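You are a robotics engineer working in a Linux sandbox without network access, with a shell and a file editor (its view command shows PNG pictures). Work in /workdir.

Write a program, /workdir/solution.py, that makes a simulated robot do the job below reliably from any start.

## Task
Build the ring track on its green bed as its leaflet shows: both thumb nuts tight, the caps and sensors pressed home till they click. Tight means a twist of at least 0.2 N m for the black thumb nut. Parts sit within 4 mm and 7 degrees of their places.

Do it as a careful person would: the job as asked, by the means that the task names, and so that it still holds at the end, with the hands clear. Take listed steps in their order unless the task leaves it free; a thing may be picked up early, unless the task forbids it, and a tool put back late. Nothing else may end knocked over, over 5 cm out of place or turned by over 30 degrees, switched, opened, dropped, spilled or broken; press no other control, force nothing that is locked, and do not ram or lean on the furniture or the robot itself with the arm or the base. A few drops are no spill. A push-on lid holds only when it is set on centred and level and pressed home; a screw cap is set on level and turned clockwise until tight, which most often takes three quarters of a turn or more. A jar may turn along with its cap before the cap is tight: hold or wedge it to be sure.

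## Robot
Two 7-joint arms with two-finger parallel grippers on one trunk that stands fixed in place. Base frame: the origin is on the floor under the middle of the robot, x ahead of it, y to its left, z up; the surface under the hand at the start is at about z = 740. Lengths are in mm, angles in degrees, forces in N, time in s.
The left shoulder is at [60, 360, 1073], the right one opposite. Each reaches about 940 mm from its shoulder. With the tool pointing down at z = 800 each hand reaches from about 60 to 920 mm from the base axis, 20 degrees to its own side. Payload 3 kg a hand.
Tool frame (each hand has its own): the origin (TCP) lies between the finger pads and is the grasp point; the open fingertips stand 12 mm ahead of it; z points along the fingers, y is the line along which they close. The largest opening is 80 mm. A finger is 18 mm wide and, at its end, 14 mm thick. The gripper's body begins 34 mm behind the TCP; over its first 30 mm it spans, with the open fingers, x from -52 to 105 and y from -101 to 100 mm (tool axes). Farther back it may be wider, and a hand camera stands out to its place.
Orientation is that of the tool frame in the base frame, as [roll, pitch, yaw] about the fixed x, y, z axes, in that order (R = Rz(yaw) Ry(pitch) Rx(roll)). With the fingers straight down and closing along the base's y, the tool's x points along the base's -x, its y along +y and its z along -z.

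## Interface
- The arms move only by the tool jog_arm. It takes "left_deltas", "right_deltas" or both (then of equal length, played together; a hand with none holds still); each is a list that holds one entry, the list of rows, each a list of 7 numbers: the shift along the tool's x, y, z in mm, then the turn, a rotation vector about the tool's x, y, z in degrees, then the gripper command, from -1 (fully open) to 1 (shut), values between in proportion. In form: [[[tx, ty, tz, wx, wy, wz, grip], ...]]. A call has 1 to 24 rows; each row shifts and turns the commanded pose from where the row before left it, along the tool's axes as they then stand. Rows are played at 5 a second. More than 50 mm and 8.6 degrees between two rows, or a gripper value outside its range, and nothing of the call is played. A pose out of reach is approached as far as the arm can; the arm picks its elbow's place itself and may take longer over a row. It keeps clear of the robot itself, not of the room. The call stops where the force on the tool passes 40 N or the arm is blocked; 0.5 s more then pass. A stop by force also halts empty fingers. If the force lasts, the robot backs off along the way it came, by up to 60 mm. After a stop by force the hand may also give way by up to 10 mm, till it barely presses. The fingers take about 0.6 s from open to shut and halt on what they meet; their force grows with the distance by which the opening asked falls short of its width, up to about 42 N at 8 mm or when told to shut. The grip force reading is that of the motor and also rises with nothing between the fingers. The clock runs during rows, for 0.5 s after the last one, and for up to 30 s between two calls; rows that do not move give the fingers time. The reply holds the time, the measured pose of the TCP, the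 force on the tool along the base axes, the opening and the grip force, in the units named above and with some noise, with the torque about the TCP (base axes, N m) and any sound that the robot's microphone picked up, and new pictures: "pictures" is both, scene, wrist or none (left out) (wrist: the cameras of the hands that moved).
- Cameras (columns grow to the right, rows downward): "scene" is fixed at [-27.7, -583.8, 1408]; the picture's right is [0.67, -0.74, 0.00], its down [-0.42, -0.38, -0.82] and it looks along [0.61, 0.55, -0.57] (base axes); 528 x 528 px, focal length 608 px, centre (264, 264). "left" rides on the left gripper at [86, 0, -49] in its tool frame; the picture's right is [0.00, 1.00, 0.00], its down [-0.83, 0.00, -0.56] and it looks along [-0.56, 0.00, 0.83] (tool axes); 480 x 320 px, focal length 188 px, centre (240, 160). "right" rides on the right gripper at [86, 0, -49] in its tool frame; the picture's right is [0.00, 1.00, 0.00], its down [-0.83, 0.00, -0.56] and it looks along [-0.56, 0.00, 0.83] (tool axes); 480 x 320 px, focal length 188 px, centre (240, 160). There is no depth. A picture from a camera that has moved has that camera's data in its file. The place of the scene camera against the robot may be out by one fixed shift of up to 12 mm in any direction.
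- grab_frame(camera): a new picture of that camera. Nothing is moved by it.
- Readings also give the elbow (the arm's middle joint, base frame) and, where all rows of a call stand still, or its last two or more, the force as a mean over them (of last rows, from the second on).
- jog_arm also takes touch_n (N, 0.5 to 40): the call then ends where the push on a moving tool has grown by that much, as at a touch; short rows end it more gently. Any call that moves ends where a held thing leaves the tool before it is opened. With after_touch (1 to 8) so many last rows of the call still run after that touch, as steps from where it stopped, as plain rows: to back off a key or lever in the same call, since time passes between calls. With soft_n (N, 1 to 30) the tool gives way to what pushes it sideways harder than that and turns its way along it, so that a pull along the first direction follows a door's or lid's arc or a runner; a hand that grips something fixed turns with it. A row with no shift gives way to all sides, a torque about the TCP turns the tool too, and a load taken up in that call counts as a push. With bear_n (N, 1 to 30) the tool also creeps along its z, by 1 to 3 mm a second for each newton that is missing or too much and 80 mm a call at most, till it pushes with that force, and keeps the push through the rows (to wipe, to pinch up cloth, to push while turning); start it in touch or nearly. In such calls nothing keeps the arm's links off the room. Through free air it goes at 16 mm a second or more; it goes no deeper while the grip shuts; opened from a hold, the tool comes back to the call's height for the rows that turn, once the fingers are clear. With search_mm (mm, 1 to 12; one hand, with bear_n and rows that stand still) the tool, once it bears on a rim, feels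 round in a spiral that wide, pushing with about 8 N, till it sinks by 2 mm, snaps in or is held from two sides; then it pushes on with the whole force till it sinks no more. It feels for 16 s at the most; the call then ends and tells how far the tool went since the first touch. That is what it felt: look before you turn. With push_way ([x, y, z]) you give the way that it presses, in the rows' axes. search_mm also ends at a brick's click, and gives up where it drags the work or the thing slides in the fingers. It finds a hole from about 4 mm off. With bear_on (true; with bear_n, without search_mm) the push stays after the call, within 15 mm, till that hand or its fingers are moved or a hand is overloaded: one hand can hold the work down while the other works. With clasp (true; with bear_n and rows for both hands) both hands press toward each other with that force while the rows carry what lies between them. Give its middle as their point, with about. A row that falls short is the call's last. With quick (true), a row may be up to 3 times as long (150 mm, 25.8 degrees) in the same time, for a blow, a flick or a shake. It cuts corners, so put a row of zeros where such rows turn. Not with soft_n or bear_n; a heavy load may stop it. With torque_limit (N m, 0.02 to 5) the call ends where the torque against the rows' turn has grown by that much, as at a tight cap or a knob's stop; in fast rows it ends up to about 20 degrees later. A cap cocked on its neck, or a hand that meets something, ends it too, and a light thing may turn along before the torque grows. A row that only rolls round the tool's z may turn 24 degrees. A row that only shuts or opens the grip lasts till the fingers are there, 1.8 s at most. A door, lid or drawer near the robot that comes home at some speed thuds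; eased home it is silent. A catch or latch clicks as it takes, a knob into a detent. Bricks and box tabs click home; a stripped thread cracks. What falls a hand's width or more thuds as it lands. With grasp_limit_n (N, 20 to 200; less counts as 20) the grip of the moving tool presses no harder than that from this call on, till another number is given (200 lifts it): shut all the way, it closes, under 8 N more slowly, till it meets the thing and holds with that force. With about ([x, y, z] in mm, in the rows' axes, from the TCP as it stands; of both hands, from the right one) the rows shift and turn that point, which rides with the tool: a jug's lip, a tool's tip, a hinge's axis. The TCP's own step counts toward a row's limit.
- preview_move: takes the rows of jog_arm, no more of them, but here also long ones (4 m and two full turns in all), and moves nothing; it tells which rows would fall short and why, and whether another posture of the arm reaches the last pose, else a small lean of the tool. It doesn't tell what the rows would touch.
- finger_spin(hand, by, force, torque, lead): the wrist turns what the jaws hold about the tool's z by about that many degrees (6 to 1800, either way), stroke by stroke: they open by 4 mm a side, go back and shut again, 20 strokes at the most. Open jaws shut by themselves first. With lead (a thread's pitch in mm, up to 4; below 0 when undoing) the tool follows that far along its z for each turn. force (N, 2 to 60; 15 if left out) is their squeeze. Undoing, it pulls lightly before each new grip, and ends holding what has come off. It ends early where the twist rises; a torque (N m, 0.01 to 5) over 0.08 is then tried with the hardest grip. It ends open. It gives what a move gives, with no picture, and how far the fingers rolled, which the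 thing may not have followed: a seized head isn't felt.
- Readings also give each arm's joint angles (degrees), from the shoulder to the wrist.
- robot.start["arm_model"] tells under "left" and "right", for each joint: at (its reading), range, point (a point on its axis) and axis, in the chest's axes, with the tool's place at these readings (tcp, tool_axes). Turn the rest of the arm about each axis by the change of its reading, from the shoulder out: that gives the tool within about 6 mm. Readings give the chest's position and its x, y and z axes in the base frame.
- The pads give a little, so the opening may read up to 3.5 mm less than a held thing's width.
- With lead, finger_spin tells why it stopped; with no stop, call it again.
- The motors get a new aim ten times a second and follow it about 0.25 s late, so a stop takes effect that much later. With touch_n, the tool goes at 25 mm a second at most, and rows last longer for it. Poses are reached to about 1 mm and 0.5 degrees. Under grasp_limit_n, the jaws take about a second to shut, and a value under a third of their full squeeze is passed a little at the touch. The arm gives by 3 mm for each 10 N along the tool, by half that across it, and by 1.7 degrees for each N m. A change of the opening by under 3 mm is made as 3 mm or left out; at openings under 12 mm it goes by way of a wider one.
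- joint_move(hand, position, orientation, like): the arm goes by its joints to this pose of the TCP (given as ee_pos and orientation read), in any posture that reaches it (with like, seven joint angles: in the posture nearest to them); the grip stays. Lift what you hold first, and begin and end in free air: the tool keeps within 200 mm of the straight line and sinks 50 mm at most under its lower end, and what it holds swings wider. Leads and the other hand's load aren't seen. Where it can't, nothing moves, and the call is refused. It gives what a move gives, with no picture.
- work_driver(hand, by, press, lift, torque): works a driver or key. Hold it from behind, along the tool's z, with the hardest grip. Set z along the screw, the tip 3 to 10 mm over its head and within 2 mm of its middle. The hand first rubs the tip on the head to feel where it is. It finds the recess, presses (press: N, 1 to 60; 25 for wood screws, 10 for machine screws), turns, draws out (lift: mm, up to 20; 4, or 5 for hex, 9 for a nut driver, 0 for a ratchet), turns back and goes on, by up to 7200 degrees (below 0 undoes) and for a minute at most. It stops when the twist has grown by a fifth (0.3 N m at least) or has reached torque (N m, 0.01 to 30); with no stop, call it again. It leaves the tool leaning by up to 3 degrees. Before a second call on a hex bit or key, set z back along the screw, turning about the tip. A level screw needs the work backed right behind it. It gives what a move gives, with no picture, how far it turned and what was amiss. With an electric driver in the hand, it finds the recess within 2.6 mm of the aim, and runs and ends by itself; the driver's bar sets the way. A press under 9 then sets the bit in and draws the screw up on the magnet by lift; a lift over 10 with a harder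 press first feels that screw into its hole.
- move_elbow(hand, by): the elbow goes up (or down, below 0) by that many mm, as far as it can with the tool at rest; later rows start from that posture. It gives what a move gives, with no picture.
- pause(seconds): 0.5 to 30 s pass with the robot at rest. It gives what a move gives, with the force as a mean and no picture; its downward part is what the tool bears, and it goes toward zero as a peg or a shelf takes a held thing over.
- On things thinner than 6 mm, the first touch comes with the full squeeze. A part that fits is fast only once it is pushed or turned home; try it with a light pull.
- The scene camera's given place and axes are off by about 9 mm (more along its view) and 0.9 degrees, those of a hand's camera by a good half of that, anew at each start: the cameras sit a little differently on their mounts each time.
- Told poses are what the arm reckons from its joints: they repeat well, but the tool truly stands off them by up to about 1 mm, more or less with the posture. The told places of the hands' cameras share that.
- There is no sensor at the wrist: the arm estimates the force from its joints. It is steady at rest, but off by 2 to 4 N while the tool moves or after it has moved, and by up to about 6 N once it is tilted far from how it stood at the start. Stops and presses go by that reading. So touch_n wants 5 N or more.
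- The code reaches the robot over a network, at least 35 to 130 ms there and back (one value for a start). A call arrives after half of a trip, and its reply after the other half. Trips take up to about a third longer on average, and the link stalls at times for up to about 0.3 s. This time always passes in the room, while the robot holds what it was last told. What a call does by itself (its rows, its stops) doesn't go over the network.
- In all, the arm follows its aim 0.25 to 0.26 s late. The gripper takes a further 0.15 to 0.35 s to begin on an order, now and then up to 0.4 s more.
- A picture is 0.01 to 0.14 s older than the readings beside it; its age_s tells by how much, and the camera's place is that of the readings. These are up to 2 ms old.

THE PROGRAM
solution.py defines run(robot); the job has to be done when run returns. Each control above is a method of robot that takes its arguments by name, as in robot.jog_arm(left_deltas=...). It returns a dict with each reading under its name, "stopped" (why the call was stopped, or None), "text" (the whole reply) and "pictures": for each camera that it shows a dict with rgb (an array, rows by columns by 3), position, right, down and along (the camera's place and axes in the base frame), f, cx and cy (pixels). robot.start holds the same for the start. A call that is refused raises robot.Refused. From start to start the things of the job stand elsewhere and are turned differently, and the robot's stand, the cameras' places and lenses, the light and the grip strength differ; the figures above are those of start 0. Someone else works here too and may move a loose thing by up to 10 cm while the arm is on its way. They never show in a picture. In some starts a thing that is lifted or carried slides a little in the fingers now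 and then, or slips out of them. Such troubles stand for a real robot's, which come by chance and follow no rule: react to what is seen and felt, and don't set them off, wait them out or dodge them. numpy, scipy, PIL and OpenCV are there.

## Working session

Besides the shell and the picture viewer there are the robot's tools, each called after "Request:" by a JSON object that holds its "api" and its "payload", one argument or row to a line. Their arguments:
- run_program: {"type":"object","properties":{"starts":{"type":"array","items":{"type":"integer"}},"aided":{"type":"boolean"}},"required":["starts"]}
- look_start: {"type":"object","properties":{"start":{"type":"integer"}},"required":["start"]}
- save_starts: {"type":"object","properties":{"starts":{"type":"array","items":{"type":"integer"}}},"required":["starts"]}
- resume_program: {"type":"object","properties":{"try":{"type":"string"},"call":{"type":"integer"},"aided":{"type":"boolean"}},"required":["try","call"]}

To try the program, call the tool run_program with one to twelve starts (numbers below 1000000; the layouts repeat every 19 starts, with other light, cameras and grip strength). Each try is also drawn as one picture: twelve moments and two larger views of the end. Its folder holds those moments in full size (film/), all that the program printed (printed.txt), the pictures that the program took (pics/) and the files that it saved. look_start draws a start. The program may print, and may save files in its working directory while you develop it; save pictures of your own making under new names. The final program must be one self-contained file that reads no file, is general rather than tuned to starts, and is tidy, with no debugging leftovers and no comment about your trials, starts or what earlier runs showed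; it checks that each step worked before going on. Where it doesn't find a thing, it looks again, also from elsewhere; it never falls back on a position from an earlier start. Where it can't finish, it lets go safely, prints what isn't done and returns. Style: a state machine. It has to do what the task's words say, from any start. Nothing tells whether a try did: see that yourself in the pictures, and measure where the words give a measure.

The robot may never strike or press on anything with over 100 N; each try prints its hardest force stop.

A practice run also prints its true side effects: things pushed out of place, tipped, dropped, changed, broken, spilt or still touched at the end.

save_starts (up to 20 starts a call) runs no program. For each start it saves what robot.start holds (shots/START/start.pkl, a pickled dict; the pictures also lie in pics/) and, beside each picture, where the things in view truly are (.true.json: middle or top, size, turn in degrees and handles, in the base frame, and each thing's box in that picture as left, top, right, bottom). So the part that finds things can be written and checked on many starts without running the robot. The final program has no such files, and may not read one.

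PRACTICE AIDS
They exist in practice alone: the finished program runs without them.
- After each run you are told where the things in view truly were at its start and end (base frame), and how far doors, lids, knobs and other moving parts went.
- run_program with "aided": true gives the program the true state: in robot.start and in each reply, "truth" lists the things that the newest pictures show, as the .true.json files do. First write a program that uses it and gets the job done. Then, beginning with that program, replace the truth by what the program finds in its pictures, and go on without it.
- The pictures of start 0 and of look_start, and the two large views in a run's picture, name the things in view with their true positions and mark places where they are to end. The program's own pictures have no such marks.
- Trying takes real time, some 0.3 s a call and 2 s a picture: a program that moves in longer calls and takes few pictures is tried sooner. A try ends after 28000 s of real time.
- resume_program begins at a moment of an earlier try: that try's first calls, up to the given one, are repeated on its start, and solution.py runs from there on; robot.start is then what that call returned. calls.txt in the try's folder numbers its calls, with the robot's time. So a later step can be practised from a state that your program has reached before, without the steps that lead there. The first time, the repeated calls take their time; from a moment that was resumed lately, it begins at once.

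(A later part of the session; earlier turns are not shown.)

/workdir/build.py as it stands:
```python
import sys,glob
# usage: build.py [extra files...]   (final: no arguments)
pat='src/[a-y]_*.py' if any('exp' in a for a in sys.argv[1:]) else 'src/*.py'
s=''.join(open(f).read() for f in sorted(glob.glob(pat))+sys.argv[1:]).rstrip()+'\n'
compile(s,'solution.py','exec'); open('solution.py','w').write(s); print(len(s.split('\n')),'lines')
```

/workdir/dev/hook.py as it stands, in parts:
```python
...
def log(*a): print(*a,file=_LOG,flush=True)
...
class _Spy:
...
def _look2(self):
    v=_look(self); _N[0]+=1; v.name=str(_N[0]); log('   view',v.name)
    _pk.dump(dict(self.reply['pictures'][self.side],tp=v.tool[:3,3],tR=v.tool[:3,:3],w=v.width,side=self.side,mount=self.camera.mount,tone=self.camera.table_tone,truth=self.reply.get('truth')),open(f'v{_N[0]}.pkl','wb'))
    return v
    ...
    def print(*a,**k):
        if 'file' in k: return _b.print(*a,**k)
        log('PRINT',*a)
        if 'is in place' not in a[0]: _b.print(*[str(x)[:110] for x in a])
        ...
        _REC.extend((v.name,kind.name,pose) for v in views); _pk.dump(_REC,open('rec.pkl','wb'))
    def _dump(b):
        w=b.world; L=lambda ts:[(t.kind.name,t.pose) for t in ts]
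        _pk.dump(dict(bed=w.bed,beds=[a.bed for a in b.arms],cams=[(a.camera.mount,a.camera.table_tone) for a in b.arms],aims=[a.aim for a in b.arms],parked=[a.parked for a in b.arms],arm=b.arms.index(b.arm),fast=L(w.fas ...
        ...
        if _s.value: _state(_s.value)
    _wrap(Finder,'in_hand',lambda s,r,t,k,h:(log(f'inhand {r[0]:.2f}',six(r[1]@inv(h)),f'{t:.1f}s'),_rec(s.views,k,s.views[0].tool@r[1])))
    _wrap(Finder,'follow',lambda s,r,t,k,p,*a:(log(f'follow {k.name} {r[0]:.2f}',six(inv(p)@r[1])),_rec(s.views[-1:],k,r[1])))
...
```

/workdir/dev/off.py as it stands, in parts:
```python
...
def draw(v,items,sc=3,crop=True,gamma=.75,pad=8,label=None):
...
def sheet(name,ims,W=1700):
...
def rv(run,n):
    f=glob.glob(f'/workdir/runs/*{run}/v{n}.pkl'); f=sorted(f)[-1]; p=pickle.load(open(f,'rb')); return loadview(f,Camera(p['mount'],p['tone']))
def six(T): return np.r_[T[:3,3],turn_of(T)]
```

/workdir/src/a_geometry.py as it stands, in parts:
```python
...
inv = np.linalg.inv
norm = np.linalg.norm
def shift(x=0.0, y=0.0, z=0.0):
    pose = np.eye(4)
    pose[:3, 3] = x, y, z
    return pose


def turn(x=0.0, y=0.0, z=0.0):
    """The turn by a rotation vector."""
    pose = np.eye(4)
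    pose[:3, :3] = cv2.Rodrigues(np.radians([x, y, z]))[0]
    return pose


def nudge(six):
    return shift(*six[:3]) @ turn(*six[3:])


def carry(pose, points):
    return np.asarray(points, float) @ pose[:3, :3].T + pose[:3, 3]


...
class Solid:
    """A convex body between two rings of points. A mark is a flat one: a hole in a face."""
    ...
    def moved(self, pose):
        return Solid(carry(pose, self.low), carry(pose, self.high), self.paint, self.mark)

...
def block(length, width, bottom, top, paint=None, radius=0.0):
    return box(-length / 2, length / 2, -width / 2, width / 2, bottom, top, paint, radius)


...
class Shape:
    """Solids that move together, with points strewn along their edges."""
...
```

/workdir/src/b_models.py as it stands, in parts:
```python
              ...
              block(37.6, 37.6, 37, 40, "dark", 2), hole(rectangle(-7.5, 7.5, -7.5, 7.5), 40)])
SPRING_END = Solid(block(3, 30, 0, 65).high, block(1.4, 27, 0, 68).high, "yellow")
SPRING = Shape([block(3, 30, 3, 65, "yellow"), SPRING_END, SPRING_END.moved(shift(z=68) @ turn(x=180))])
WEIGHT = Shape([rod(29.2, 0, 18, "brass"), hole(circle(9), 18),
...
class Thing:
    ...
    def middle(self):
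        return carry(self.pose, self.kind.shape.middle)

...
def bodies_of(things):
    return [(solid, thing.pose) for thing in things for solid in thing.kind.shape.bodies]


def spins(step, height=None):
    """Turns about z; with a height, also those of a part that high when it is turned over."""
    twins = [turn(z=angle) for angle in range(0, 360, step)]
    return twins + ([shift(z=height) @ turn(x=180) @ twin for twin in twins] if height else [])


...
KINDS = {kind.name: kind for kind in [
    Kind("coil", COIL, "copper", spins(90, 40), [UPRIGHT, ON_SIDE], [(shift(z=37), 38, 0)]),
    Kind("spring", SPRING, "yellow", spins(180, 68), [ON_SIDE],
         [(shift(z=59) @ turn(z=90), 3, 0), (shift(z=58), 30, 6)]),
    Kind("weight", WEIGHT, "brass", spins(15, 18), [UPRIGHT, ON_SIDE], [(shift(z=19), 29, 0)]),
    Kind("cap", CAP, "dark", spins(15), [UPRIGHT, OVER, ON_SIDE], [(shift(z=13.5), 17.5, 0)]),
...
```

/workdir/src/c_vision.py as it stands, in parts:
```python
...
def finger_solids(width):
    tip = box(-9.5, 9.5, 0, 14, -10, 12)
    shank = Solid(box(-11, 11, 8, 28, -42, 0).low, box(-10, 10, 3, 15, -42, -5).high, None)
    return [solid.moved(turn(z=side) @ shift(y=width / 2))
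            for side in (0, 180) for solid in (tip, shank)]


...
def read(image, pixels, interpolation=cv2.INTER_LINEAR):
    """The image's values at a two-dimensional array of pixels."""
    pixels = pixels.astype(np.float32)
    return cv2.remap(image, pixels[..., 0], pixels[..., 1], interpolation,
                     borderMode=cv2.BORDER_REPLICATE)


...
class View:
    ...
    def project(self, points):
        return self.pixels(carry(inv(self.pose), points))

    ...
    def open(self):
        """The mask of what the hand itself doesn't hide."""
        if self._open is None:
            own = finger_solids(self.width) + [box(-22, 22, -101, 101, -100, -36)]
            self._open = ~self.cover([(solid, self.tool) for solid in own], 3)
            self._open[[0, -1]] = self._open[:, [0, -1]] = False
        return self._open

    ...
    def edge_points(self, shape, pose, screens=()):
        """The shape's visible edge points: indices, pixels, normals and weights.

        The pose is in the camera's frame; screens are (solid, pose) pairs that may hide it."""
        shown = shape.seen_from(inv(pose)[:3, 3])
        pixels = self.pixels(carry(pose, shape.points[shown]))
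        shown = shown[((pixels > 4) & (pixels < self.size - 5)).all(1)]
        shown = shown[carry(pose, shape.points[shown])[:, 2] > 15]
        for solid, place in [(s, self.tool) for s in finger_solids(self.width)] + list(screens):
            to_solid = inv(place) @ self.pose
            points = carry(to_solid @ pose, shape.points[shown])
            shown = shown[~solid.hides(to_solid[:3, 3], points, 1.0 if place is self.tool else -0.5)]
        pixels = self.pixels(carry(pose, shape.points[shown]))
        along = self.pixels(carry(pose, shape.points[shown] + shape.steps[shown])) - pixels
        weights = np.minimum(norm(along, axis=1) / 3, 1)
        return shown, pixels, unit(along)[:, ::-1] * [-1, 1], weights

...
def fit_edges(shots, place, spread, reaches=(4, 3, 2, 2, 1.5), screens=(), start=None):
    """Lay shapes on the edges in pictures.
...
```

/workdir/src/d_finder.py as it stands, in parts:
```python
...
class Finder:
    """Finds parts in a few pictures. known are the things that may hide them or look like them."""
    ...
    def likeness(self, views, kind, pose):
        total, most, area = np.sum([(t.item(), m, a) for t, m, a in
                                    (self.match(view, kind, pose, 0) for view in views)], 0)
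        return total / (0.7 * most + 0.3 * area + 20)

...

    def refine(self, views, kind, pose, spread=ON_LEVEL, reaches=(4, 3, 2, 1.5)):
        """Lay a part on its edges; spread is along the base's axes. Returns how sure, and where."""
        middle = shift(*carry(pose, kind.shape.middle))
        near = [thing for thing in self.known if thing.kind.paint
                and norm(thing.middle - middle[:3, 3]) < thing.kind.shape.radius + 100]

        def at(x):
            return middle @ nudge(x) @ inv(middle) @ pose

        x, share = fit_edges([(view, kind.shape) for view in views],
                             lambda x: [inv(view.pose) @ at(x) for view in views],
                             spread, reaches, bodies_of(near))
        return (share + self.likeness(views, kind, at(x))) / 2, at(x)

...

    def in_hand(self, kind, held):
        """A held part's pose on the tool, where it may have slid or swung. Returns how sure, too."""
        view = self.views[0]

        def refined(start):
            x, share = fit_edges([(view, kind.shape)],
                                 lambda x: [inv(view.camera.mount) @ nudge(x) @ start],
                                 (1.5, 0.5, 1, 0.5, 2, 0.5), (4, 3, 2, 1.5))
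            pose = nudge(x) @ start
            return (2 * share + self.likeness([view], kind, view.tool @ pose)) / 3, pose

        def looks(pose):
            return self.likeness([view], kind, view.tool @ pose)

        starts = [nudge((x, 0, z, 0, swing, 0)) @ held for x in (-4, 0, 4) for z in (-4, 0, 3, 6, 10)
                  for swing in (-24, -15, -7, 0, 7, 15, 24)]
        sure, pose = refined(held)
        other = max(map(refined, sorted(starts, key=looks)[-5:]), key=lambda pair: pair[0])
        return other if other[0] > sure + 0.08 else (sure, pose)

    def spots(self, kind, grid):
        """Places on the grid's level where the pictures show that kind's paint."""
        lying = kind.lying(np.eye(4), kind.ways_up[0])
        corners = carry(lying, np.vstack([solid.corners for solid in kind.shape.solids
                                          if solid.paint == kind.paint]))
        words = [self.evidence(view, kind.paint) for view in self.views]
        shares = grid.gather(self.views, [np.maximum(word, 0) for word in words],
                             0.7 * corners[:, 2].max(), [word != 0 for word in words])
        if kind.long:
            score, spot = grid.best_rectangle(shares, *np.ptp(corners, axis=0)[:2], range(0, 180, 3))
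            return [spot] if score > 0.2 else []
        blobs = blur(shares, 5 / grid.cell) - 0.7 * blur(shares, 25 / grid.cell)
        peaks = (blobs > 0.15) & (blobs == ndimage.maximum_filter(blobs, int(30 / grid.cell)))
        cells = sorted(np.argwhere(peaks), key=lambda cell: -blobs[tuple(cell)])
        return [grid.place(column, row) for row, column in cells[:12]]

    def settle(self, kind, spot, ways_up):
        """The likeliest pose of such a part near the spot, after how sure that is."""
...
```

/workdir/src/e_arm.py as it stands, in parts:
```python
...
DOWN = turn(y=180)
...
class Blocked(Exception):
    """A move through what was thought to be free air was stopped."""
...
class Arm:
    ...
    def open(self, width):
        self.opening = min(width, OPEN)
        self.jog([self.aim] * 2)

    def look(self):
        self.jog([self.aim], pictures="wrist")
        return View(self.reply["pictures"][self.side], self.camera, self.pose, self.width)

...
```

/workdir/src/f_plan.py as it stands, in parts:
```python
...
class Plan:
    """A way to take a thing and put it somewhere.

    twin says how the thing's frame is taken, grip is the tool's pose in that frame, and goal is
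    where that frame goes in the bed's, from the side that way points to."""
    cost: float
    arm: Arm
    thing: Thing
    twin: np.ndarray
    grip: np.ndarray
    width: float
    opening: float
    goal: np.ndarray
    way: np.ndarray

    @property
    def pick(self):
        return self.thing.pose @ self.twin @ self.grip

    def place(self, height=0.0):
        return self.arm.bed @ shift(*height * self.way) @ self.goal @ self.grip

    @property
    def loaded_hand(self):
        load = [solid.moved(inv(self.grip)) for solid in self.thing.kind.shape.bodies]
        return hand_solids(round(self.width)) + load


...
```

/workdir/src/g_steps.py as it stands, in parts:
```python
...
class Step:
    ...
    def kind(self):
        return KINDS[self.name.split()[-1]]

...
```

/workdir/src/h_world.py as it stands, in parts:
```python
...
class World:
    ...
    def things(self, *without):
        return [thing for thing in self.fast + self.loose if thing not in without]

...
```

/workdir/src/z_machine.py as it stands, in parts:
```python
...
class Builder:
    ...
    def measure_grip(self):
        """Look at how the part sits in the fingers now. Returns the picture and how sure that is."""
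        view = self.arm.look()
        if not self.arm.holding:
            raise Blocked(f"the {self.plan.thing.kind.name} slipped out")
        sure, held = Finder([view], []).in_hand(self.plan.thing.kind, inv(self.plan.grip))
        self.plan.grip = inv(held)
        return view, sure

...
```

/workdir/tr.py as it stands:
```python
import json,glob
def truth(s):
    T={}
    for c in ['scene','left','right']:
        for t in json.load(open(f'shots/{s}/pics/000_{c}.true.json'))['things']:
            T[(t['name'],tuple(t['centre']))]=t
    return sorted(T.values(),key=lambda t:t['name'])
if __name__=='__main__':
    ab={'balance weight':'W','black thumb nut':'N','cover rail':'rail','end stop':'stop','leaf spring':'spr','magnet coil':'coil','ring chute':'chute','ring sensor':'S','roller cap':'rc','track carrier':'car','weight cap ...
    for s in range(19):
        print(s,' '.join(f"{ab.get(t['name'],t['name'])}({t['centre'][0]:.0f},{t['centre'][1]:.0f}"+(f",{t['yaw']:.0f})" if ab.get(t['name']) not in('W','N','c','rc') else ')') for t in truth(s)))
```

View /workdir/v/a.png

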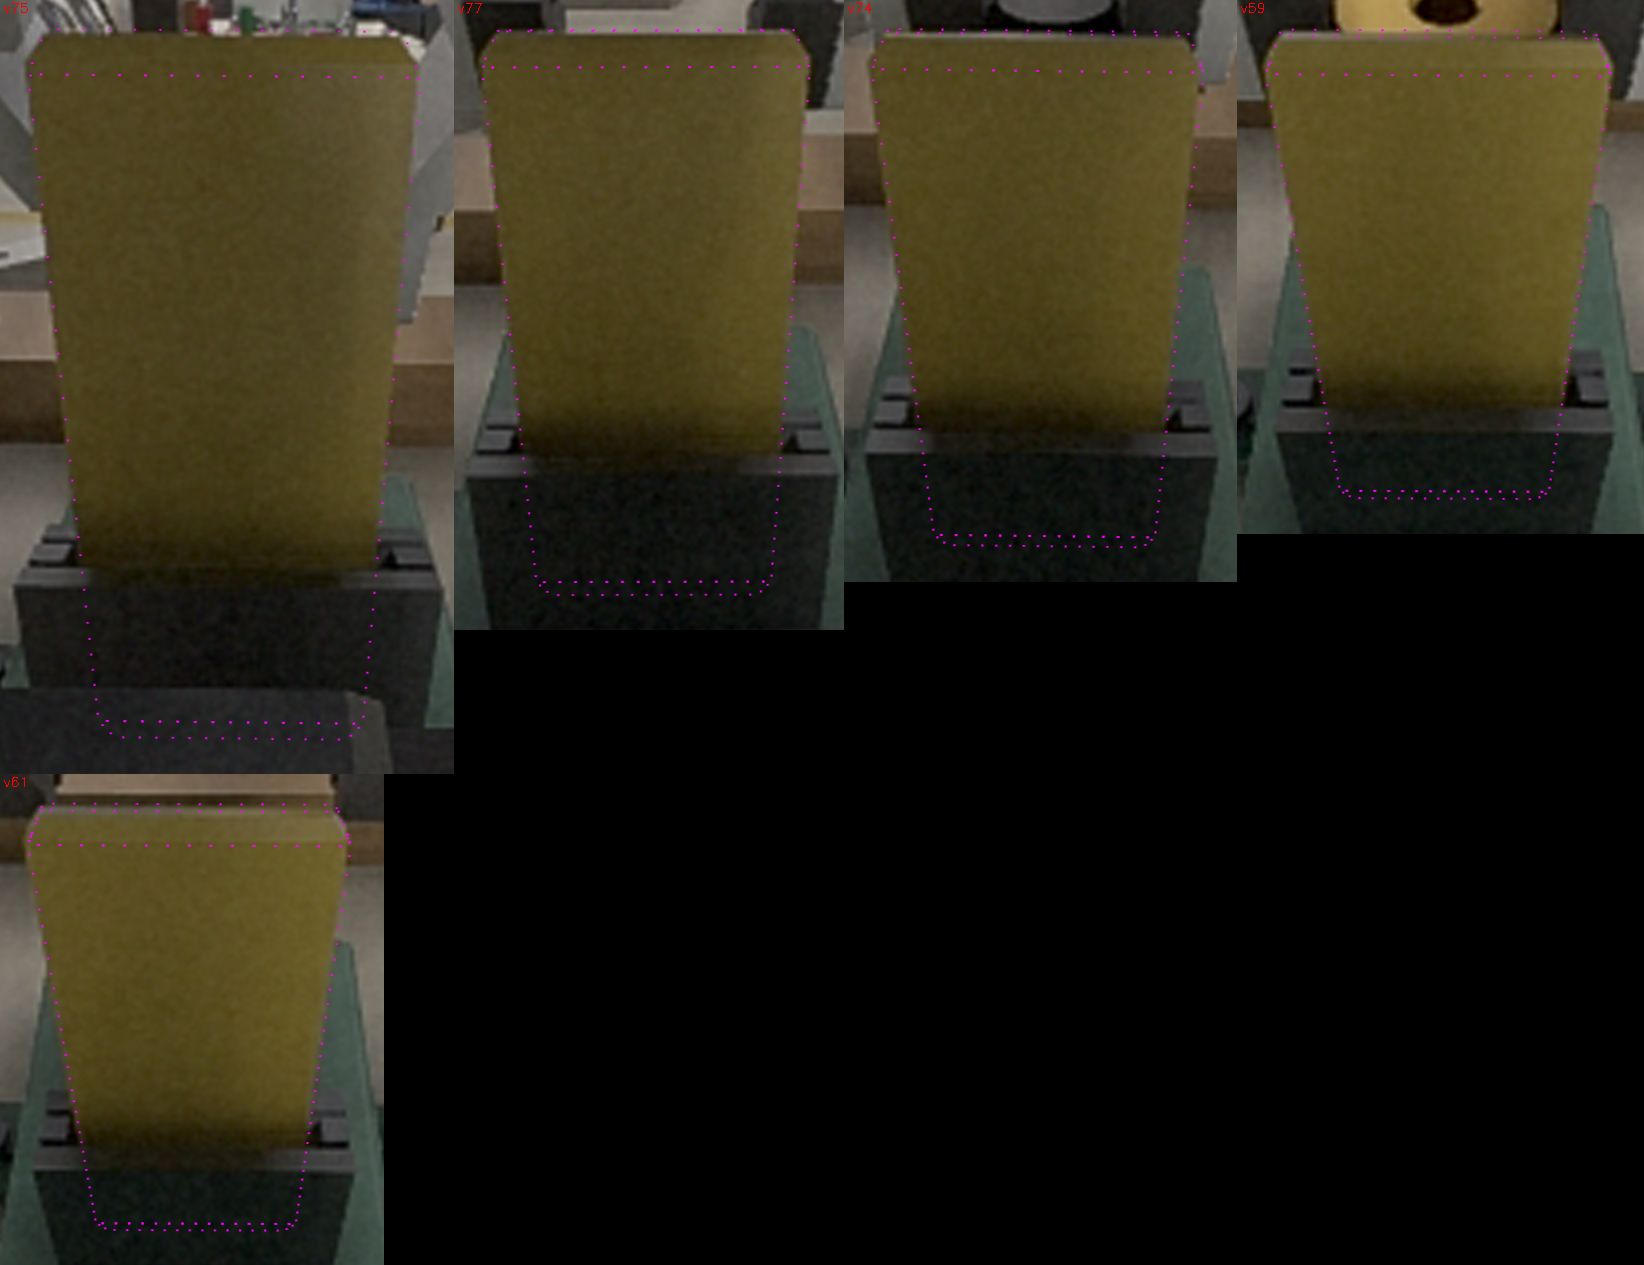

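```bash
cd /workdir && cat > dev/t3.py <<'EOF'
exec(open('/workdir/dev/off.py').read())
ims=[]
for run,n in (('015_start97',33),('015_start97',35),('015_start97',42),('015_start100',37),('015_start100',39),('015_start100',41)):
    v=rv(run,n); T=v.tool@inv(shift(z=59)@turn(z=90)@DOWN)
    px=v.project(carry(T,SPRING.corners)); a=(px.min(0)-[14,12]).astype(int); b=(px.max(0)+[14,12]).astype(int)
    for it in ([],[(SPRING,T)]):
        im=draw(v,it,4,crop=False)[::-1,::-1][a[1]*4:b[1]*4,a[0]*4:b[0]*4][::-1,::-1]; ims.append(np.ascontiguousarray(im))
sheet('a',ims,1800)
EOF
python dev/t3.py
```

```text
(no output)
```

View /workdir/v/a.png

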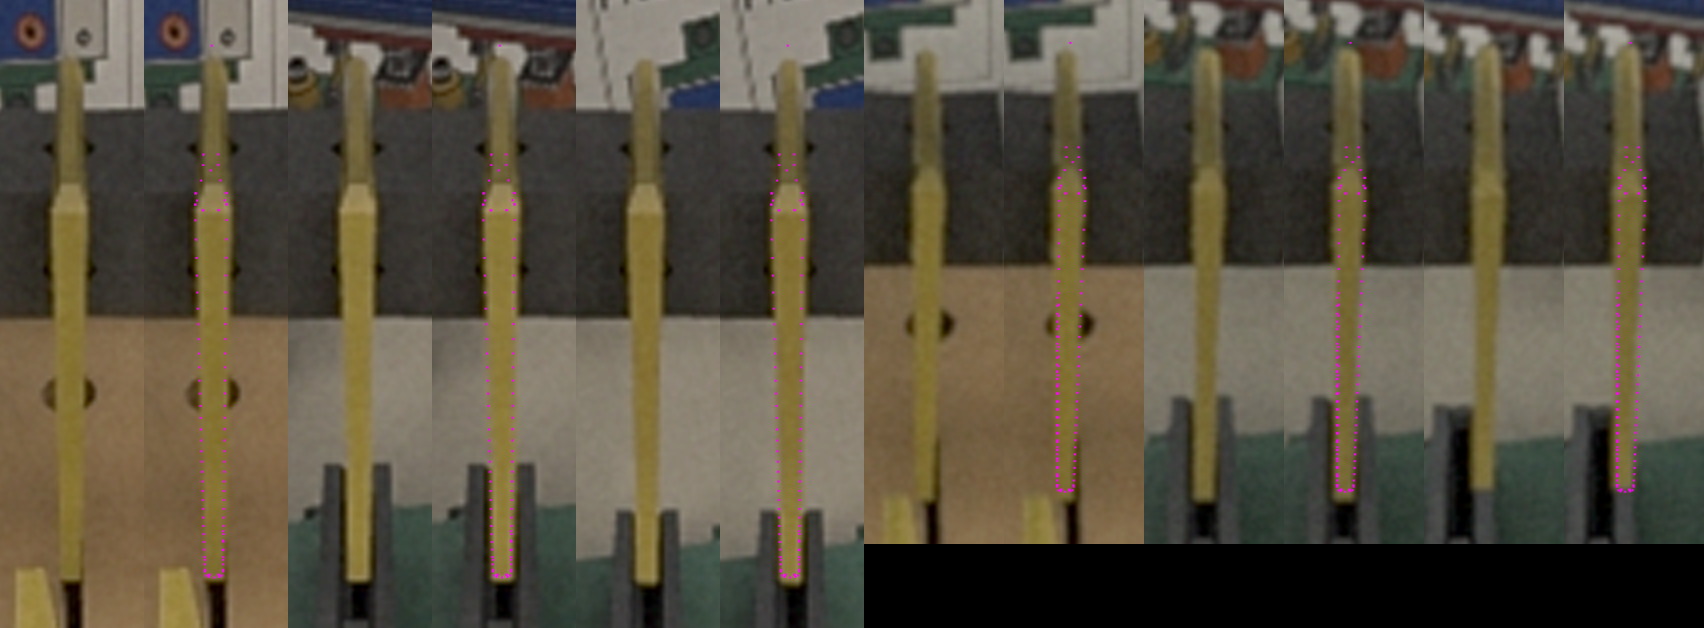

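```bash
cd /workdir && cat > dev/t3.py <<'EOF'
exec(open('/workdir/dev/off.py').read())
v=rv('015_start100',50); k=KINDS['spring']
s,T=Finder([v],[]).settle(k,shift(509,217,740),k.ways_up); print(s,six(T))
px=v.project(carry(T,SPRING.corners)); a=(px.min(0)-[10,10]).astype(int); b=(px.max(0)+[10,10]).astype(int); ims=[]
for it in ([],[(SPRING,T)]):
    im=draw(v,it,8,crop=False)[::-1,::-1][a[1]*8:b[1]*8,a[0]*8:b[0]*8][::-1,::-1]; ims.append(np.ascontiguousarray(im))
sheet('a',ims,1800)
EOF
python dev/t3.py
```

```text
0.6937692646532367 [ 538.28  203.37  741.5  -112.99   25.84  112.99]
```

View /workdir/v/a.png

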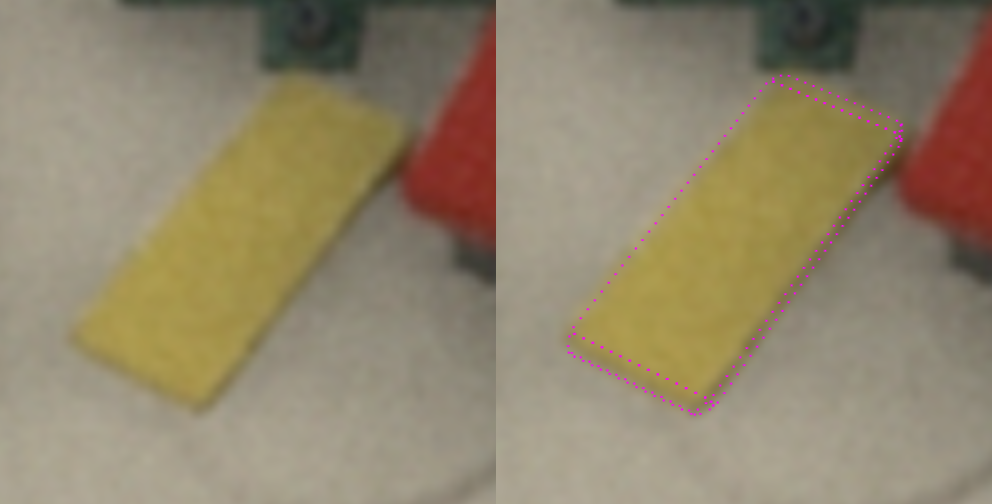

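```bash
cd /workdir && python - <<'EOF'
import re
def sub(f,a,b,n=1):
    s=open(f).read(); assert s.count(a)>=1,(f,a); open(f,'w').write(s.replace(a,b) if n==0 else s.replace(a,b,n))
sub('src/b_models.py','''SPRING_END = Solid(block(3, 30, 0, 65).high, block(1.4, 27, 0, 68).high, "yellow")
SPRING = Shape([block(3, 30, 3, 65, "yellow"), SPRING_END, SPRING_END.moved(shift(z=68) @ turn(x=180))])''',
'''SPRING = Shape([block(3, 30, 0, 65.5, "yellow"),
                Solid(block(3, 30, 0, 65.5).high, block(1.4, 27, 0, 68).high, "yellow")])''')
sub('src/b_models.py','"yellow", spins(180, 68)','"yellow", spins(180)')
sub('src/c_vision.py','own = finger_solids(self.width) +','own = finger_solids(self.width + 2) +')
sub('src/c_vision.py','for s in finger_solids(self.width)]','for s in finger_solids(self.width + 2)]')
s=open('src/d_finder.py').read()
a=s.index('    def in_hand('); b=s.index('    def spots(')
s=s[:a]+'''    def in_hand(self, kind, held, taken):
        """A part's pose on the tool, after how sure that is. It was last held so, and first taken
        so, but may have slid or swung since."""
        view = self.views[0]
        screens = self.screens(carry(view.tool @ held, kind.shape.middle))

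        def refined(start):
            x, share = fit_edges([(view, kind.shape)],
                                 lambda x: [inv(view.camera.mount) @ nudge(x) @ start],
                                 (1.5, 0.5, 1, 0.5, 2, 0.5), (4, 3, 2, 1.5), screens)
            pose = nudge(x) @ start
            return (2 * share + looks(pose)) / 3, pose

        def looks(pose):
            return self.likeness([view], kind, view.tool @ pose)

        starts = [nudge((x, 0, z, 0, swing, 0)) @ held for x in (-4, 0, 4) for z in (-4, 0, 3, 6, 10)
                  for swing in (-24, -15, -7, 0, 7, 15, 24)]
        sure, pose = max(refined(held), refined(taken), key=lambda pair: pair[0])
        other = max(map(refined, sorted(starts, key=looks)[-5:]), key=lambda pair: pair[0])
        return other if other[0] > sure + 0.08 else (sure, pose)

'''+s[b:]
s=s.replace('''        near = [thing for thing in self.known if thing.kind.paint
                and norm(thing.middle - middle[:3, 3]) < thing.kind.shape.radius + 100]
''','').replace('spread, reaches, bodies_of(near))','spread, reaches, self.screens(middle[:3, 3]))')
s=s.replace('''    def refine(self''','''    def screens(self, point):
        """The known bodies that may hide a part at that point."""
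        return bodies_of(thing for thing in self.known if thing.kind.paint
                         and norm(thing.middle - point) < thing.kind.shape.radius + 100)

    def refine(self''')
open('src/d_finder.py','w').write(s)
sub('src/z_machine.py','''        sure, held = Finder([view], []).in_hand(self.plan.thing.kind, inv(self.plan.grip))
        self.plan.grip = inv(held)''','''        finder = Finder([view], self.world.things(plan.thing))
        sure, held = finder.in_hand(plan.thing.kind, inv(plan.grip), inv(plan.first_grip))
        plan.grip = inv(held)''')
sub('src/z_machine.py','''        view = self.arm.look()
        if not self.arm.holding:
            raise Blocked(f"the {self.plan''','''        plan, view = self.plan, self.arm.look()
        if not self.arm.holding:
            raise Blocked(f"the {plan''')
sub('src/f_plan.py','''    way: np.ndarray

    @property
    def pick''','''    way: np.ndarray

    def __post_init__(self):
        self.first_grip = self.grip

    @property
    def pick''')
sub('dev/hook.py','''lambda s,r,t,k,h:(log(f'inhand {r[0]:.2f}',six(r[1]@inv(h)),f'{t:.1f}s')''','''lambda s,r,t,k,h,*a:(log(f'inhand {r[0]:.2f}',six(r[1]@inv(h)),_tr(s.views[0],k,r[1]))''')
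sub('dev/hook.py','''    def _dump(b):''','''    _NM={'weight':'balance weight','nut':'black thumb nut','rail':'cover rail','stop':'end stop','coil':'magnet coil','chute':'ring chute','carrier':'track carrier','cap':'weight cap','spring':'leaf spring','sensor':'ring sensor'}
    def _tr(v,k,held):
        m=carry(v.tool@held,k.shape.middle); t=min([t for t in v.truth or [] if t['name']==_NM[k.name]],key=lambda t:norm(t['centre']-m),default=None)
        if not t: return ''
        c=carry(inv(v.tool),t['centre']); return f"true {c.round()} tilt {t.get('tilt')} err {(carry(held,k.shape.middle)-c).round()}"
    def _dump(b):''')
sub('dev/hook.py',"v.name=str(_N[0]); log","v.name=str(_N[0]); v.truth=self.reply.get('truth'); log")
EOF
cat > sub.py <<'EOF'
def sub(f,a,b,n=1):
    f=f if '/' in f else __import__('glob').glob(f'/workdir/src/{f}_*.py')[0]
    s=open(f).read(); assert a in s,(f,a); open(f,'w').write(s.replace(a,b) if n==0 else s.replace(a,b,n))
def between(f,a,b,new):
    f=f if '/' in f else __import__('glob').glob(f'/workdir/src/{f}_*.py')[0]
    s=open(f).read(); i=s.index(a); j=s.index(b,i+1) if b else len(s); open(f,'w').write(s[:i]+new+s[j:])
EOF
python build.py dev/hook.py
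```

```text
1868 lines
```

Request:
{"api": "run_program", "payload": {
  "starts": [100,95,96,98,99,101],
  "aided": true
}}

```text
start 100: the program ran to its end; ended at 1137 s after 456 calls; force stops 0; side effects: none; picture: runs/016_start100/film.png
truly, at the start (base frame, mm): leaf spring middle [524.0, -36.0, 780.0], turned -90.0 degrees; leaf spring middle [572.0, -40.0, 780.0], turned -90.0 degrees; magnet coil middle [645.0, -85.0, 760.0], turned -20.0 degrees; balance weight middle [578.0, -188.0, 749.0], turned 89.0 degrees; balance weight middle [714.0, 144.0, 749.0], turned -24.0 degrees; track carrier middle [496.0, 112.0, 768.0], turned -111.0 degrees; ring chute middle [567.0, 329.0, 750.0], turned 23.0 degrees; cover rail middle [579.0, 455.0, 744.0], turned -177.0 degrees; end stop middle [548.0, -103.0, 747.0], turned -150.0 degrees; weight cap middle [459.0, -108.0, 746.0], turned -109.0 degrees; weight cap middle [736.0, -178.0, 746.0], turned 7.0 degrees; black thumb nut middle [682.0, 57.0, 749.0], turned -75.0 degrees; black thumb nut middle [632.0, -187.0, 749.0], turned 138.0 degrees; ring sensor middle [717.0, -9.0, 748.0], turned 135.0 degrees; ring sensor middle [714.0, -61.0, 748.0], turned 17.0 degrees; ring track leaflet middle [856.0, 140.0, 873.0], turned -90.0 degrees
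truly, at the end (base frame, mm): leaf spring middle [594.0, 87.0, 797.0], turned -90.0 degrees; leaf spring middle [594.0, 193.0, 797.0], turned -90.0 degrees; magnet coil middle [594.0, 140.0, 780.0], turned -90.0 degrees; balance weight middle [594.0, 46.0, 769.0], turned 28.0 degrees; balance weight middle [594.0, 234.0, 769.0], turned 52.0 degrees; track carrier middle [594.0, 132.0, 843.0], turned -90.0 degrees; ring chute middle [594.0, 129.0, 854.0], turned -90.0 degrees; cover rail middle [594.0, 138.0, 858.0], turned -90.0 degrees; end stop middle [594.0, 32.0, 860.0], turned -90.0 degrees; weight cap middle [594.0, 234.0, 786.0], turned -125.0 degrees; weight cap middle [594.0, 46.0, 786.0], turned 67.0 degrees; black thumb nut middle [604.0, 168.0, 871.0], turned 90.0 degrees; black thumb nut middle [604.0, 96.0, 871.0], turned 162.0 degrees; ring sensor middle [585.0, 217.0, 871.0], turned -167.0 degrees; ring sensor middle [586.0, 60.0, 871.0], turned -78.0 degrees; ring track leaflet middle [856.0, 140.0, 873.0], turned -90.0 degrees
grasp: the left arm was stopped: stopped in row 4 (left hand): the held thing left the tool; the commanded pos
The ring track is built.

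start 95: the program ran to its end; ended at 442 s after 226 calls; force stops 0; side effects: none; picture: runs/016_start95/film.png
truly, at the start (base frame, mm): leaf spring middle [524.0, -186.0, 780.0], turned -90.0 degrees; leaf spring middle [572.0, -190.0, 780.0], turned -90.0 degrees; magnet coil middle [689.0, -99.0, 760.0], turned 20.0 degrees; balance weight middle [433.0, -54.0, 749.0], turned -80.0 degrees; balance weight middle [570.0, -248.0, 749.0], turned -41.0 degrees; track carrier middle [707.0, 65.0, 768.0], turned -91.0 degrees; ring chute middle [643.0, 246.0, 750.0], turned -2.0 degrees; cover rail middle [464.0, 234.0, 744.0], turned -72.0 degrees; end stop middle [500.0, -336.0, 747.0], turned -7.0 degrees; weight cap middle [648.0, -326.0, 746.0], turned 102.0 degrees; weight cap middle [696.0, -298.0, 746.0], turned -16.0 degrees; black thumb nut middle [491.0, -278.0, 749.0], turned 117.0 degrees; black thumb nut middle [571.0, -384.0, 749.0], turned -147.0 degrees; ring sensor middle [703.0, -363.0, 748.0], turned -128.0 degrees; ring sensor middle [658.0, 39.0, 748.0], turned -63.0 degrees; bending roller middle [459.0, -427.0, 747.0], turned -90.0 degrees
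truly, at the end (base frame, mm): leaf spring middle [594.0, -63.0, 797.0], turned -90.0 degrees; leaf spring middle [594.0, 43.0, 797.0], turned -90.0 degrees; magnet coil middle [594.0, -10.0, 780.0], turned 90.0 degrees; balance weight middle [594.0, 84.0, 769.0], turned -34.0 degrees; balance weight middle [594.0, -104.0, 769.0], turned 178.0 degrees; track carrier middle [707.0, 65.0, 768.0], turned -91.0 degrees; ring chute middle [606.0, 240.0, 750.0], turned -30.0 degrees; cover rail middle [464.0, 234.0, 744.0], turned -72.0 degrees; end stop middle [500.0, -336.0, 747.0], turned -7.0 degrees; weight cap middle [594.0, 84.0, 786.0], turned 148.0 degrees; weight cap middle [594.0, -104.0, 786.0], turned 40.0 degrees; black thumb nut middle [491.0, -278.0, 749.0], turned 117.0 degrees; black thumb nut middle [571.0, -384.0, 749.0], turned -147.0 degrees; ring sensor middle [703.0, -363.0, 748.0], turned -128.0 degrees; ring sensor middle [658.0, 39.0, 748.0], turned -63.0 degrees; bending roller middle [459.0, -427.0, 747.0], turned -90.0 degrees
Giving up: no way to take the carrier
Not done: carrier, chute, rail, left nut, right nut, stop, left sensor, right sensor

start 96: the program ran to its end; ended at 1032 s after 405 calls; force stops 0; side effects: none; picture: runs/016_start96/film.png
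truly, at the start (base frame, mm): leaf spring middle [474.0, -86.0, 780.0], turned -90.0 degrees; leaf spring middle [522.0, -90.0, 780.0], turned -90.0 degrees; magnet coil middle [389.0, -122.0, 760.0], turned -140.0 degrees; balance weight middle [391.0, 33.0, 749.0], turned 88.0 degrees; balance weight middle [486.0, 94.0, 749.0], turned -127.0 degrees; track carrier middle [565.0, 230.0, 768.0], turned 170.0 degrees; ring chute middle [574.0, 332.0, 750.0], turned 2.0 degrees; cover rail middle [484.0, 398.0, 744.0], turned -179.0 degrees; end stop middle [585.0, -160.0, 747.0], turned 21.0 degrees; weight cap middle [520.0, -51.0, 746.0], turned -16.0 degrees; weight cap middle [487.0, -186.0, 746.0], turned -126.0 degrees; black thumb nut middle [466.0, -19.0, 749.0], turned 86.0 degrees; black thumb nut middle [638.0, 14.0, 749.0], turned 49.0 degrees; ring sensor middle [592.0, -269.0, 748.0], turned -109.0 degrees; ring sensor middle [500.0, 195.0, 748.0], turned 176.0 degrees; ring track leaflet middle [806.0, 90.0, 873.0], turned -90.0 degrees
truly, at the end (base frame, mm): leaf spring middle [544.0, 37.0, 797.0], turned -90.0 degrees; leaf spring middle [544.0, 143.0, 797.0], turned -90.0 degrees; magnet coil middle [544.0, 90.0, 780.0], turned -90.0 degrees; balance weight middle [544.0, 184.0, 769.0], turned 111.0 degrees; balance weight middle [544.0, -4.0, 769.0], turned -25.0 degrees; track carrier middle [544.0, 82.0, 843.0], turned -90.0 degrees; ring chute middle [544.0, 79.0, 854.0], turned -91.0 degrees; cover rail middle [544.0, 88.0, 858.0], turned -90.0 degrees; end stop middle [542.0, -18.0, 860.0], turned 90.0 degrees; weight cap middle [544.0, -4.0, 786.0], turned -32.0 degrees; weight cap middle [544.0, 184.0, 786.0], turned -83.0 degrees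; black thumb nut middle [554.0, 46.0, 871.0], turned 83.0 degrees; black thumb nut middle [554.0, 118.0, 871.0], turned -56.0 degrees; ring sensor middle [536.0, 167.0, 871.0], turned -136.0 degrees; ring sensor middle [500.0, 195.0, 748.0], turned 176.0 degrees; ring track leaflet middle [806.0, 90.0, 873.0], turned -90.0 degrees
carry: the left arm was stopped: stopped in row 5 (left hand): the held thing left the tool; the commanded pos
Giving up: no way to take the right sensor
Not done: right sensor

start 98: the program ran to its end; ended at 63 s after 39 calls; force stops 0; side effects: none; picture: runs/016_start98/film.png
truly, at the start (base frame, mm): leaf spring middle [574.0, -36.0, 780.0], turned -90.0 degrees; leaf spring middle [622.0, -40.0, 780.0], turned -90.0 degrees; magnet coil middle [759.0, -169.0, 760.0], turned 155.0 degrees; balance weight middle [726.0, 111.0, 749.0], turned -153.0 degrees; balance weight middle [480.0, 33.0, 749.0], turned -176.0 degrees; track carrier middle [565.0, 293.0, 768.0], turned 1.0 degrees; ring chute middle [680.0, 387.0, 750.0], turned 1.0 degrees; cover rail middle [660.0, 464.0, 744.0], turned -3.0 degrees; end stop middle [575.0, -187.0, 747.0], turned -60.0 degrees; weight cap middle [537.0, 188.0, 746.0], turned 162.0 degrees; weight cap middle [516.0, -28.0, 746.0], turned -109.0 degrees; black thumb nut middle [758.0, 8.0, 749.0], turned -160.0 degrees; black thumb nut middle [633.0, -112.0, 749.0], turned -27.0 degrees; ring sensor middle [742.0, 201.0, 748.0], turned -71.0 degrees; ring sensor middle [699.0, -215.0, 748.0], turned 44.0 degrees; roller cap middle [579.0, -267.0, 746.0], turned -90.0 degrees
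truly, at the end (base frame, mm): leaf spring middle [574.0, -36.0, 780.0], turned -90.0 degrees; leaf spring middle [622.0, -40.0, 780.0], turned -90.0 degrees; magnet coil middle [759.0, -169.0, 760.0], turned 155.0 degrees; balance weight middle [726.0, 111.0, 749.0], turned -153.0 degrees; balance weight middle [480.0, 33.0, 749.0], turned -176.0 degrees; track carrier middle [565.0, 293.0, 768.0], turned 1.0 degrees; ring chute middle [680.0, 387.0, 750.0], turned 1.0 degrees; cover rail middle [660.0, 464.0, 744.0], turned -3.0 degrees; end stop middle [575.0, -187.0, 747.0], turned -60.0 degrees; weight cap middle [537.0, 188.0, 746.0], turned 162.0 degrees; weight cap middle [516.0, -28.0, 746.0], turned -109.0 degrees; black thumb nut middle [758.0, 8.0, 749.0], turned -160.0 degrees; black thumb nut middle [633.0, -112.0, 749.0], turned -27.0 degrees; ring sensor middle [742.0, 201.0, 748.0], turned -71.0 degrees; ring sensor middle [699.0, -215.0, 748.0], turned 44.0 degrees; ring track leaflet middle [906.0, 140.0, 873.0], turned -90.0 degrees
calibrate: the right arm was stopped: a pose is out of reach
calibrate: the right arm was stopped: a pose is out of reach
calibrate: the right arm was stopped: a pose is out of reach
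Giving up: too many tries to find the bed
Not done: coil, left spring, right spring, left weight, right weight, left cap, right cap, carrier, chute, rai

start 99: the program ran to its end; ended at 63 s after 39 calls; force stops 0; side effects: none; picture: runs/016_start99/film.png
truly, at the start (base frame, mm): leaf spring middle [574.0, -36.0, 780.0], turned -90.0 degrees; leaf spring middle [622.0, -40.0, 780.0], turned -90.0 degrees; magnet coil middle [835.0, -129.0, 760.0], turned 67.0 degrees; balance weight middle [563.0, 67.0, 749.0], turned -178.0 degrees; balance weight middle [621.0, -135.0, 749.0], turned -97.0 degrees; track carrier middle [508.0, 239.0, 768.0], turned -126.0 degrees; ring chute middle [639.0, 372.0, 750.0], turned -5.0 degrees; cover rail middle [625.0, 459.0, 744.0], turned -5.0 degrees; end stop middle [487.0, 45.0, 747.0], turned 141.0 degrees; weight cap middle [634.0, -84.0, 746.0], turned 28.0 degrees; weight cap middle [485.0, -88.0, 746.0], turned -113.0 degrees; black thumb nut middle [719.0, 88.0, 749.0], turned -15.0 degrees; black thumb nut middle [690.0, -2.0, 749.0], turned 32.0 degrees; ring sensor middle [511.0, 135.0, 748.0], turned -56.0 degrees; ring sensor middle [723.0, 144.0, 748.0], turned 75.0 degrees; bending roller middle [509.0, -277.0, 747.0], turned -90.0 degrees
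truly, at the end (base frame, mm): leaf spring middle [574.0, -36.0, 780.0], turned -90.0 degrees; leaf spring middle [622.0, -40.0, 780.0], turned -90.0 degrees; magnet coil middle [835.0, -129.0, 760.0], turned 67.0 degrees; balance weight middle [563.0, 67.0, 749.0], turned -178.0 degrees; balance weight middle [621.0, -135.0, 749.0], turned -97.0 degrees; track carrier middle [508.0, 239.0, 768.0], turned -126.0 degrees; ring chute middle [639.0, 372.0, 750.0], turned -5.0 degrees; cover rail middle [625.0, 459.0, 744.0], turned -5.0 degrees; end stop middle [487.0, 45.0, 747.0], turned 141.0 degrees; weight cap middle [485.0, -88.0, 746.0], turned -113.0 degrees; black thumb nut middle [719.0, 88.0, 749.0], turned -15.0 degrees; black thumb nut middle [690.0, -2.0, 749.0], turned 32.0 degrees; ring sensor middle [511.0, 135.0, 748.0], turned -56.0 degrees; ring sensor middle [723.0, 144.0, 748.0], turned 75.0 degrees; ring track leaflet middle [896.0, 189.0, 873.0], turned -89.0 degrees; roller cap middle [579.0, -267.0, 746.0], turned -90.0 degrees
calibrate: the right arm was stopped: a pose is out of reach
calibrate: the right arm was stopped: a pose is out of reach
calibrate: the right arm was stopped: a pose is out of reach
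Giving up: too many tries to find the bed
Not done: coil, left spring, right spring, left weight, right weight, left cap, right cap, carrier, chute, rai

start 101: the program ran to its end; ended at 1213 s after 591 calls; force stops 0; side effects: none; picture: runs/016_start101/film.png
truly, at the start (base frame, mm): leaf spring middle [474.0, -136.0, 780.0], turned -90.0 degrees; leaf spring middle [522.0, -140.0, 780.0], turned -90.0 degrees; magnet coil middle [393.0, -149.0, 760.0], turned 26.0 degrees; balance weight middle [384.0, -229.0, 749.0], turned 129.0 degrees; balance weight middle [622.0, -100.0, 749.0], turned 9.0 degrees; track carrier middle [435.0, 214.0, 768.0], turned -13.0 degrees; ring chute middle [545.0, 294.0, 750.0], turned -1.0 degrees; cover rail middle [574.0, 357.0, 744.0], turned 0.0 degrees; end stop middle [655.0, -222.0, 747.0], turned -70.0 degrees; weight cap middle [643.0, -23.0, 746.0], turned 142.0 degrees; weight cap middle [377.0, 104.0, 746.0], turned -108.0 degrees; black thumb nut middle [761.0, -225.0, 749.0], turned -80.0 degrees; black thumb nut middle [401.0, 33.0, 749.0], turned 73.0 degrees; ring sensor middle [459.0, 108.0, 748.0], turned -133.0 degrees; ring sensor middle [424.0, -69.0, 748.0], turned 47.0 degrees; ring track leaflet middle [790.0, 46.0, 873.0], turned -87.0 degrees
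truly, at the end (base frame, mm): leaf spring middle [544.0, -13.0, 797.0], turned -90.0 degrees; leaf spring middle [544.0, 93.0, 797.0], turned -90.0 degrees; magnet coil middle [544.0, 40.0, 780.0], turned 90.0 degrees; balance weight middle [544.0, 134.0, 769.0], turned -171.0 degrees; balance weight middle [544.0, -54.0, 769.0], turned 11.0 degrees; track carrier middle [543.0, 32.0, 843.0], turned -90.0 degrees; ring chute middle [543.0, 29.0, 854.0], turned -90.0 degrees; cover rail middle [543.0, 39.0, 858.0], turned -90.0 degrees; end stop middle [544.0, -68.0, 860.0], turned -90.0 degrees; weight cap middle [544.0, -54.0, 786.0], turned -176.0 degrees; weight cap middle [544.0, 134.0, 786.0], turned -136.0 degrees; black thumb nut middle [554.0, -4.0, 871.0], turned -146.0 degrees; black thumb nut middle [553.0, 68.0, 871.0], turned 104.0 degrees; ring sensor middle [459.0, 108.0, 748.0], turned -133.0 degrees; ring sensor middle [424.0, -69.0, 748.0], turned 47.0 degrees; ring track leaflet middle [790.0, 46.0, 873.0], turned -87.0 degrees
grasp: the right arm was stopped: stopped in row 4 (right hand): the held thing left the tool; the commanded p
Giving up: too many tries to find a part again
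Not done: left sensor, right sensor
```

```bash
cd /workdir; for s in 100 96 101; do echo == $s; grep -B6 -A22 "PRINT .*held thing left" runs/016_start$s/log.txt | grep -v -E '^   view' | cut -c1-210 | grep -v -E '^   #.* w (79|80)[0-9.]*$' | head -24; done; echo; grep -m3 -B3 "PRINT calib" runs/016_start98/log.txt | cut -c1-300 | head -5
```

```text
== 100
follow chute 0.97 [-0.1  0.1  0.   0.   0.  -0. ]
STATE grasp chute call 257
   #258 jog l t439 [601.7 344.5 754. ] F [-0.3  0.6 -0.4] w 56.8 touch_n=10
   #259 jog l t441 [602.6 344.3 754.1] F [-0.8  0.9 -1.3] w 43.9
   #260 jog l t443 [602.4 343.9 788.3] F [-0.3  0.1 -1.3] w 32.7 stopped in row 4 (left hand): the held thing left the tool
PRINT grasp: the left arm was stopped: stopped in row 4 (left hand): the held thing left the tool; the commanded pose is now the measured one
STATE recover chute call 260
   #261 jog l t444 [602.4 343.9 788.2] F [ 0.   0.6 -0.9] w 0.0
   #262 jog l t445 [602.4 343.9 788.2] F [ 0.   0.7 -0.9] w 19.9
   #263 jog l t446 [602.  344.5 808. ] F [-0.9  0.9 -1.4] w 19.9
STATE search chute call 263
follow spring -0.00 [ 0.  0.  0.  0. -0.  0.]
follow spring 0.17 [-0.4  0.3  0.   0.   0.1  0. ]
found chute[-188.  -25.   10.] missing [] clutter [ 361. -204.] [361.   2.] 1s
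STATE choose chute call 269
plan chute [-188.  -25.   10.] final left cost 3.4 leans 0 0 [39.2  0.  13.5]  0s
STATE approach chute call 271
   #272 jog l t456 [603.2 345.  829.3] F [ 0.2  0.1 -1.4] w 58.0
   #273 jog l t457 [603.3 345.1 829.5] F [ 0.1  0.1 -1.4] w 58.0
== 96
   #274 jog l t474 [467.4 397.7 787.9] F [-1.9 -0.5 -1.1] w 39.2
STATE carry rail call 274
   #275 jog l t475 [467.4 397.6 787.8] F [-2.  -0.7 -1.2] w 39.2
inhand 0.86 [-0.2  0.1  0.6  0.  -0.3  0.1] true [17. -0.  9.] tilt 0 err [-1.  0.  1.]
   #276 jog l t477 [500.3 257.  889.3] F [-0.8  0.1  0.7] w 0.0 heard: thud stopped in row 5 (left hand): the held thing left the tool
PRINT carry: the left arm was stopped: stopped in row 5 (left hand): the held thing left the tool; the commanded pose is now the measured one
STATE recover rail call 276
   #277 jog l t478 [500.1 256.8 889.4] F [-0.9  0.3  0.3] w 0.0
   #278 jog l t479 [500.2 256.9 889.4] F [-0.8  0.3  0.4] w 20.2
   #279 jog l t480 [500.2 256.7 909.9] F [-0.2  0.5  0.5] w 20.2
STATE search rail call 279
follow spring 0.50 [-0.  -1.1  0.   0.   0.   0. ]
follow spring -0.02 [-1.1  1.   0.   0.   0.1  0. ]
found rail[-211.  -37.    4.] missing [] clutter [ 362. -202.] 1s
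STATE choose rail call 285
plan rail [-211.  -37.    4.] final left cost 7.4 leans 0 0 [ 0.  -0.  13.5]  0s
STATE approach rail call 287
   #288 jog l t497 [505.8 301.2 827.3] F [ 0.3  0.9 -0.2] w 54.0
   #289 jog l t498 [505.9 301.2 827.4] F [ 0.1  0.9 -0.2] w 54.0
== 101
follow coil 0.81 [-0.1 -0.4 -0.1  0.  -0.  -0.2]
STATE grasp coil call 56
   #57 jog r t98 [ 393.5 -149.   777.1] F [ 1.4  0.6 -0.6] w 51.9 touch_n=10
   #58 jog r t99 [ 393.5 -149.1  777.1] F [ 1.7  0.6 -0.5] w 37.7
   #59 jog r t100 [ 393.4 -149.4  811.4] F [-0.1  1.9 -2. ] w 0.0 stopped in row 4 (right hand): the held thing left the tool
PRINT grasp: the right arm was stopped: stopped in row 4 (right hand): the held thing left the tool; the commanded pose is now the measured one
STATE recover coil call 59
   #60 jog r t102 [ 393.2 -149.2  811.3] F [ 0.   2.1 -1.7] w 0.0
   #61 jog r t103 [ 393.2 -149.2  811.4] F [ 0.   2.1 -1.7] w 20.0
   #62 jog r t104 [ 393.  -149.8  831.2] F [-0.6  0.6 -1.6] w 20.0
STATE search coil call 62
follow spring 0.38 [-1.3 -0.1 -0.   0.  -1.5 -0.6]
follow spring 0.36 [ 0.3  0.   0.   0.1  2.  -0.2]
found coil[ 189. -150.   20.] missing [] clutter 1s
STATE choose coil call 68
plan coil [ 189. -150.   20.] final right cost 0.6 leans 0 0 [-0.  0. 37.]  2s
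STATE approach coil call 70
   #71 jog r t115 [ 393.9 -148.5  851.6] F [ 0.   1.6 -1.1] w 51.6
   #72 jog r t116 [ 393.8 -148.3  852. ] F [-0.1  1.8 -1. ] w 51.6

   view 5
   #12 jog r t19 [640.3 140.6 876.8] F [ 0.5 -0.6 -0.8] w 80.0 right hand out of reach, approached as far as the arm can: row 8 (row 8: the arm is stretched; short by 2.0 mm and 6.0 degrees)
   #13 jog r t20 [639.3 141.1 876.3] F [ 0.8  0.2 -0.9] w 80.0
PRINT calibrate: the right arm was stopped: a pose is out of reach
--
```

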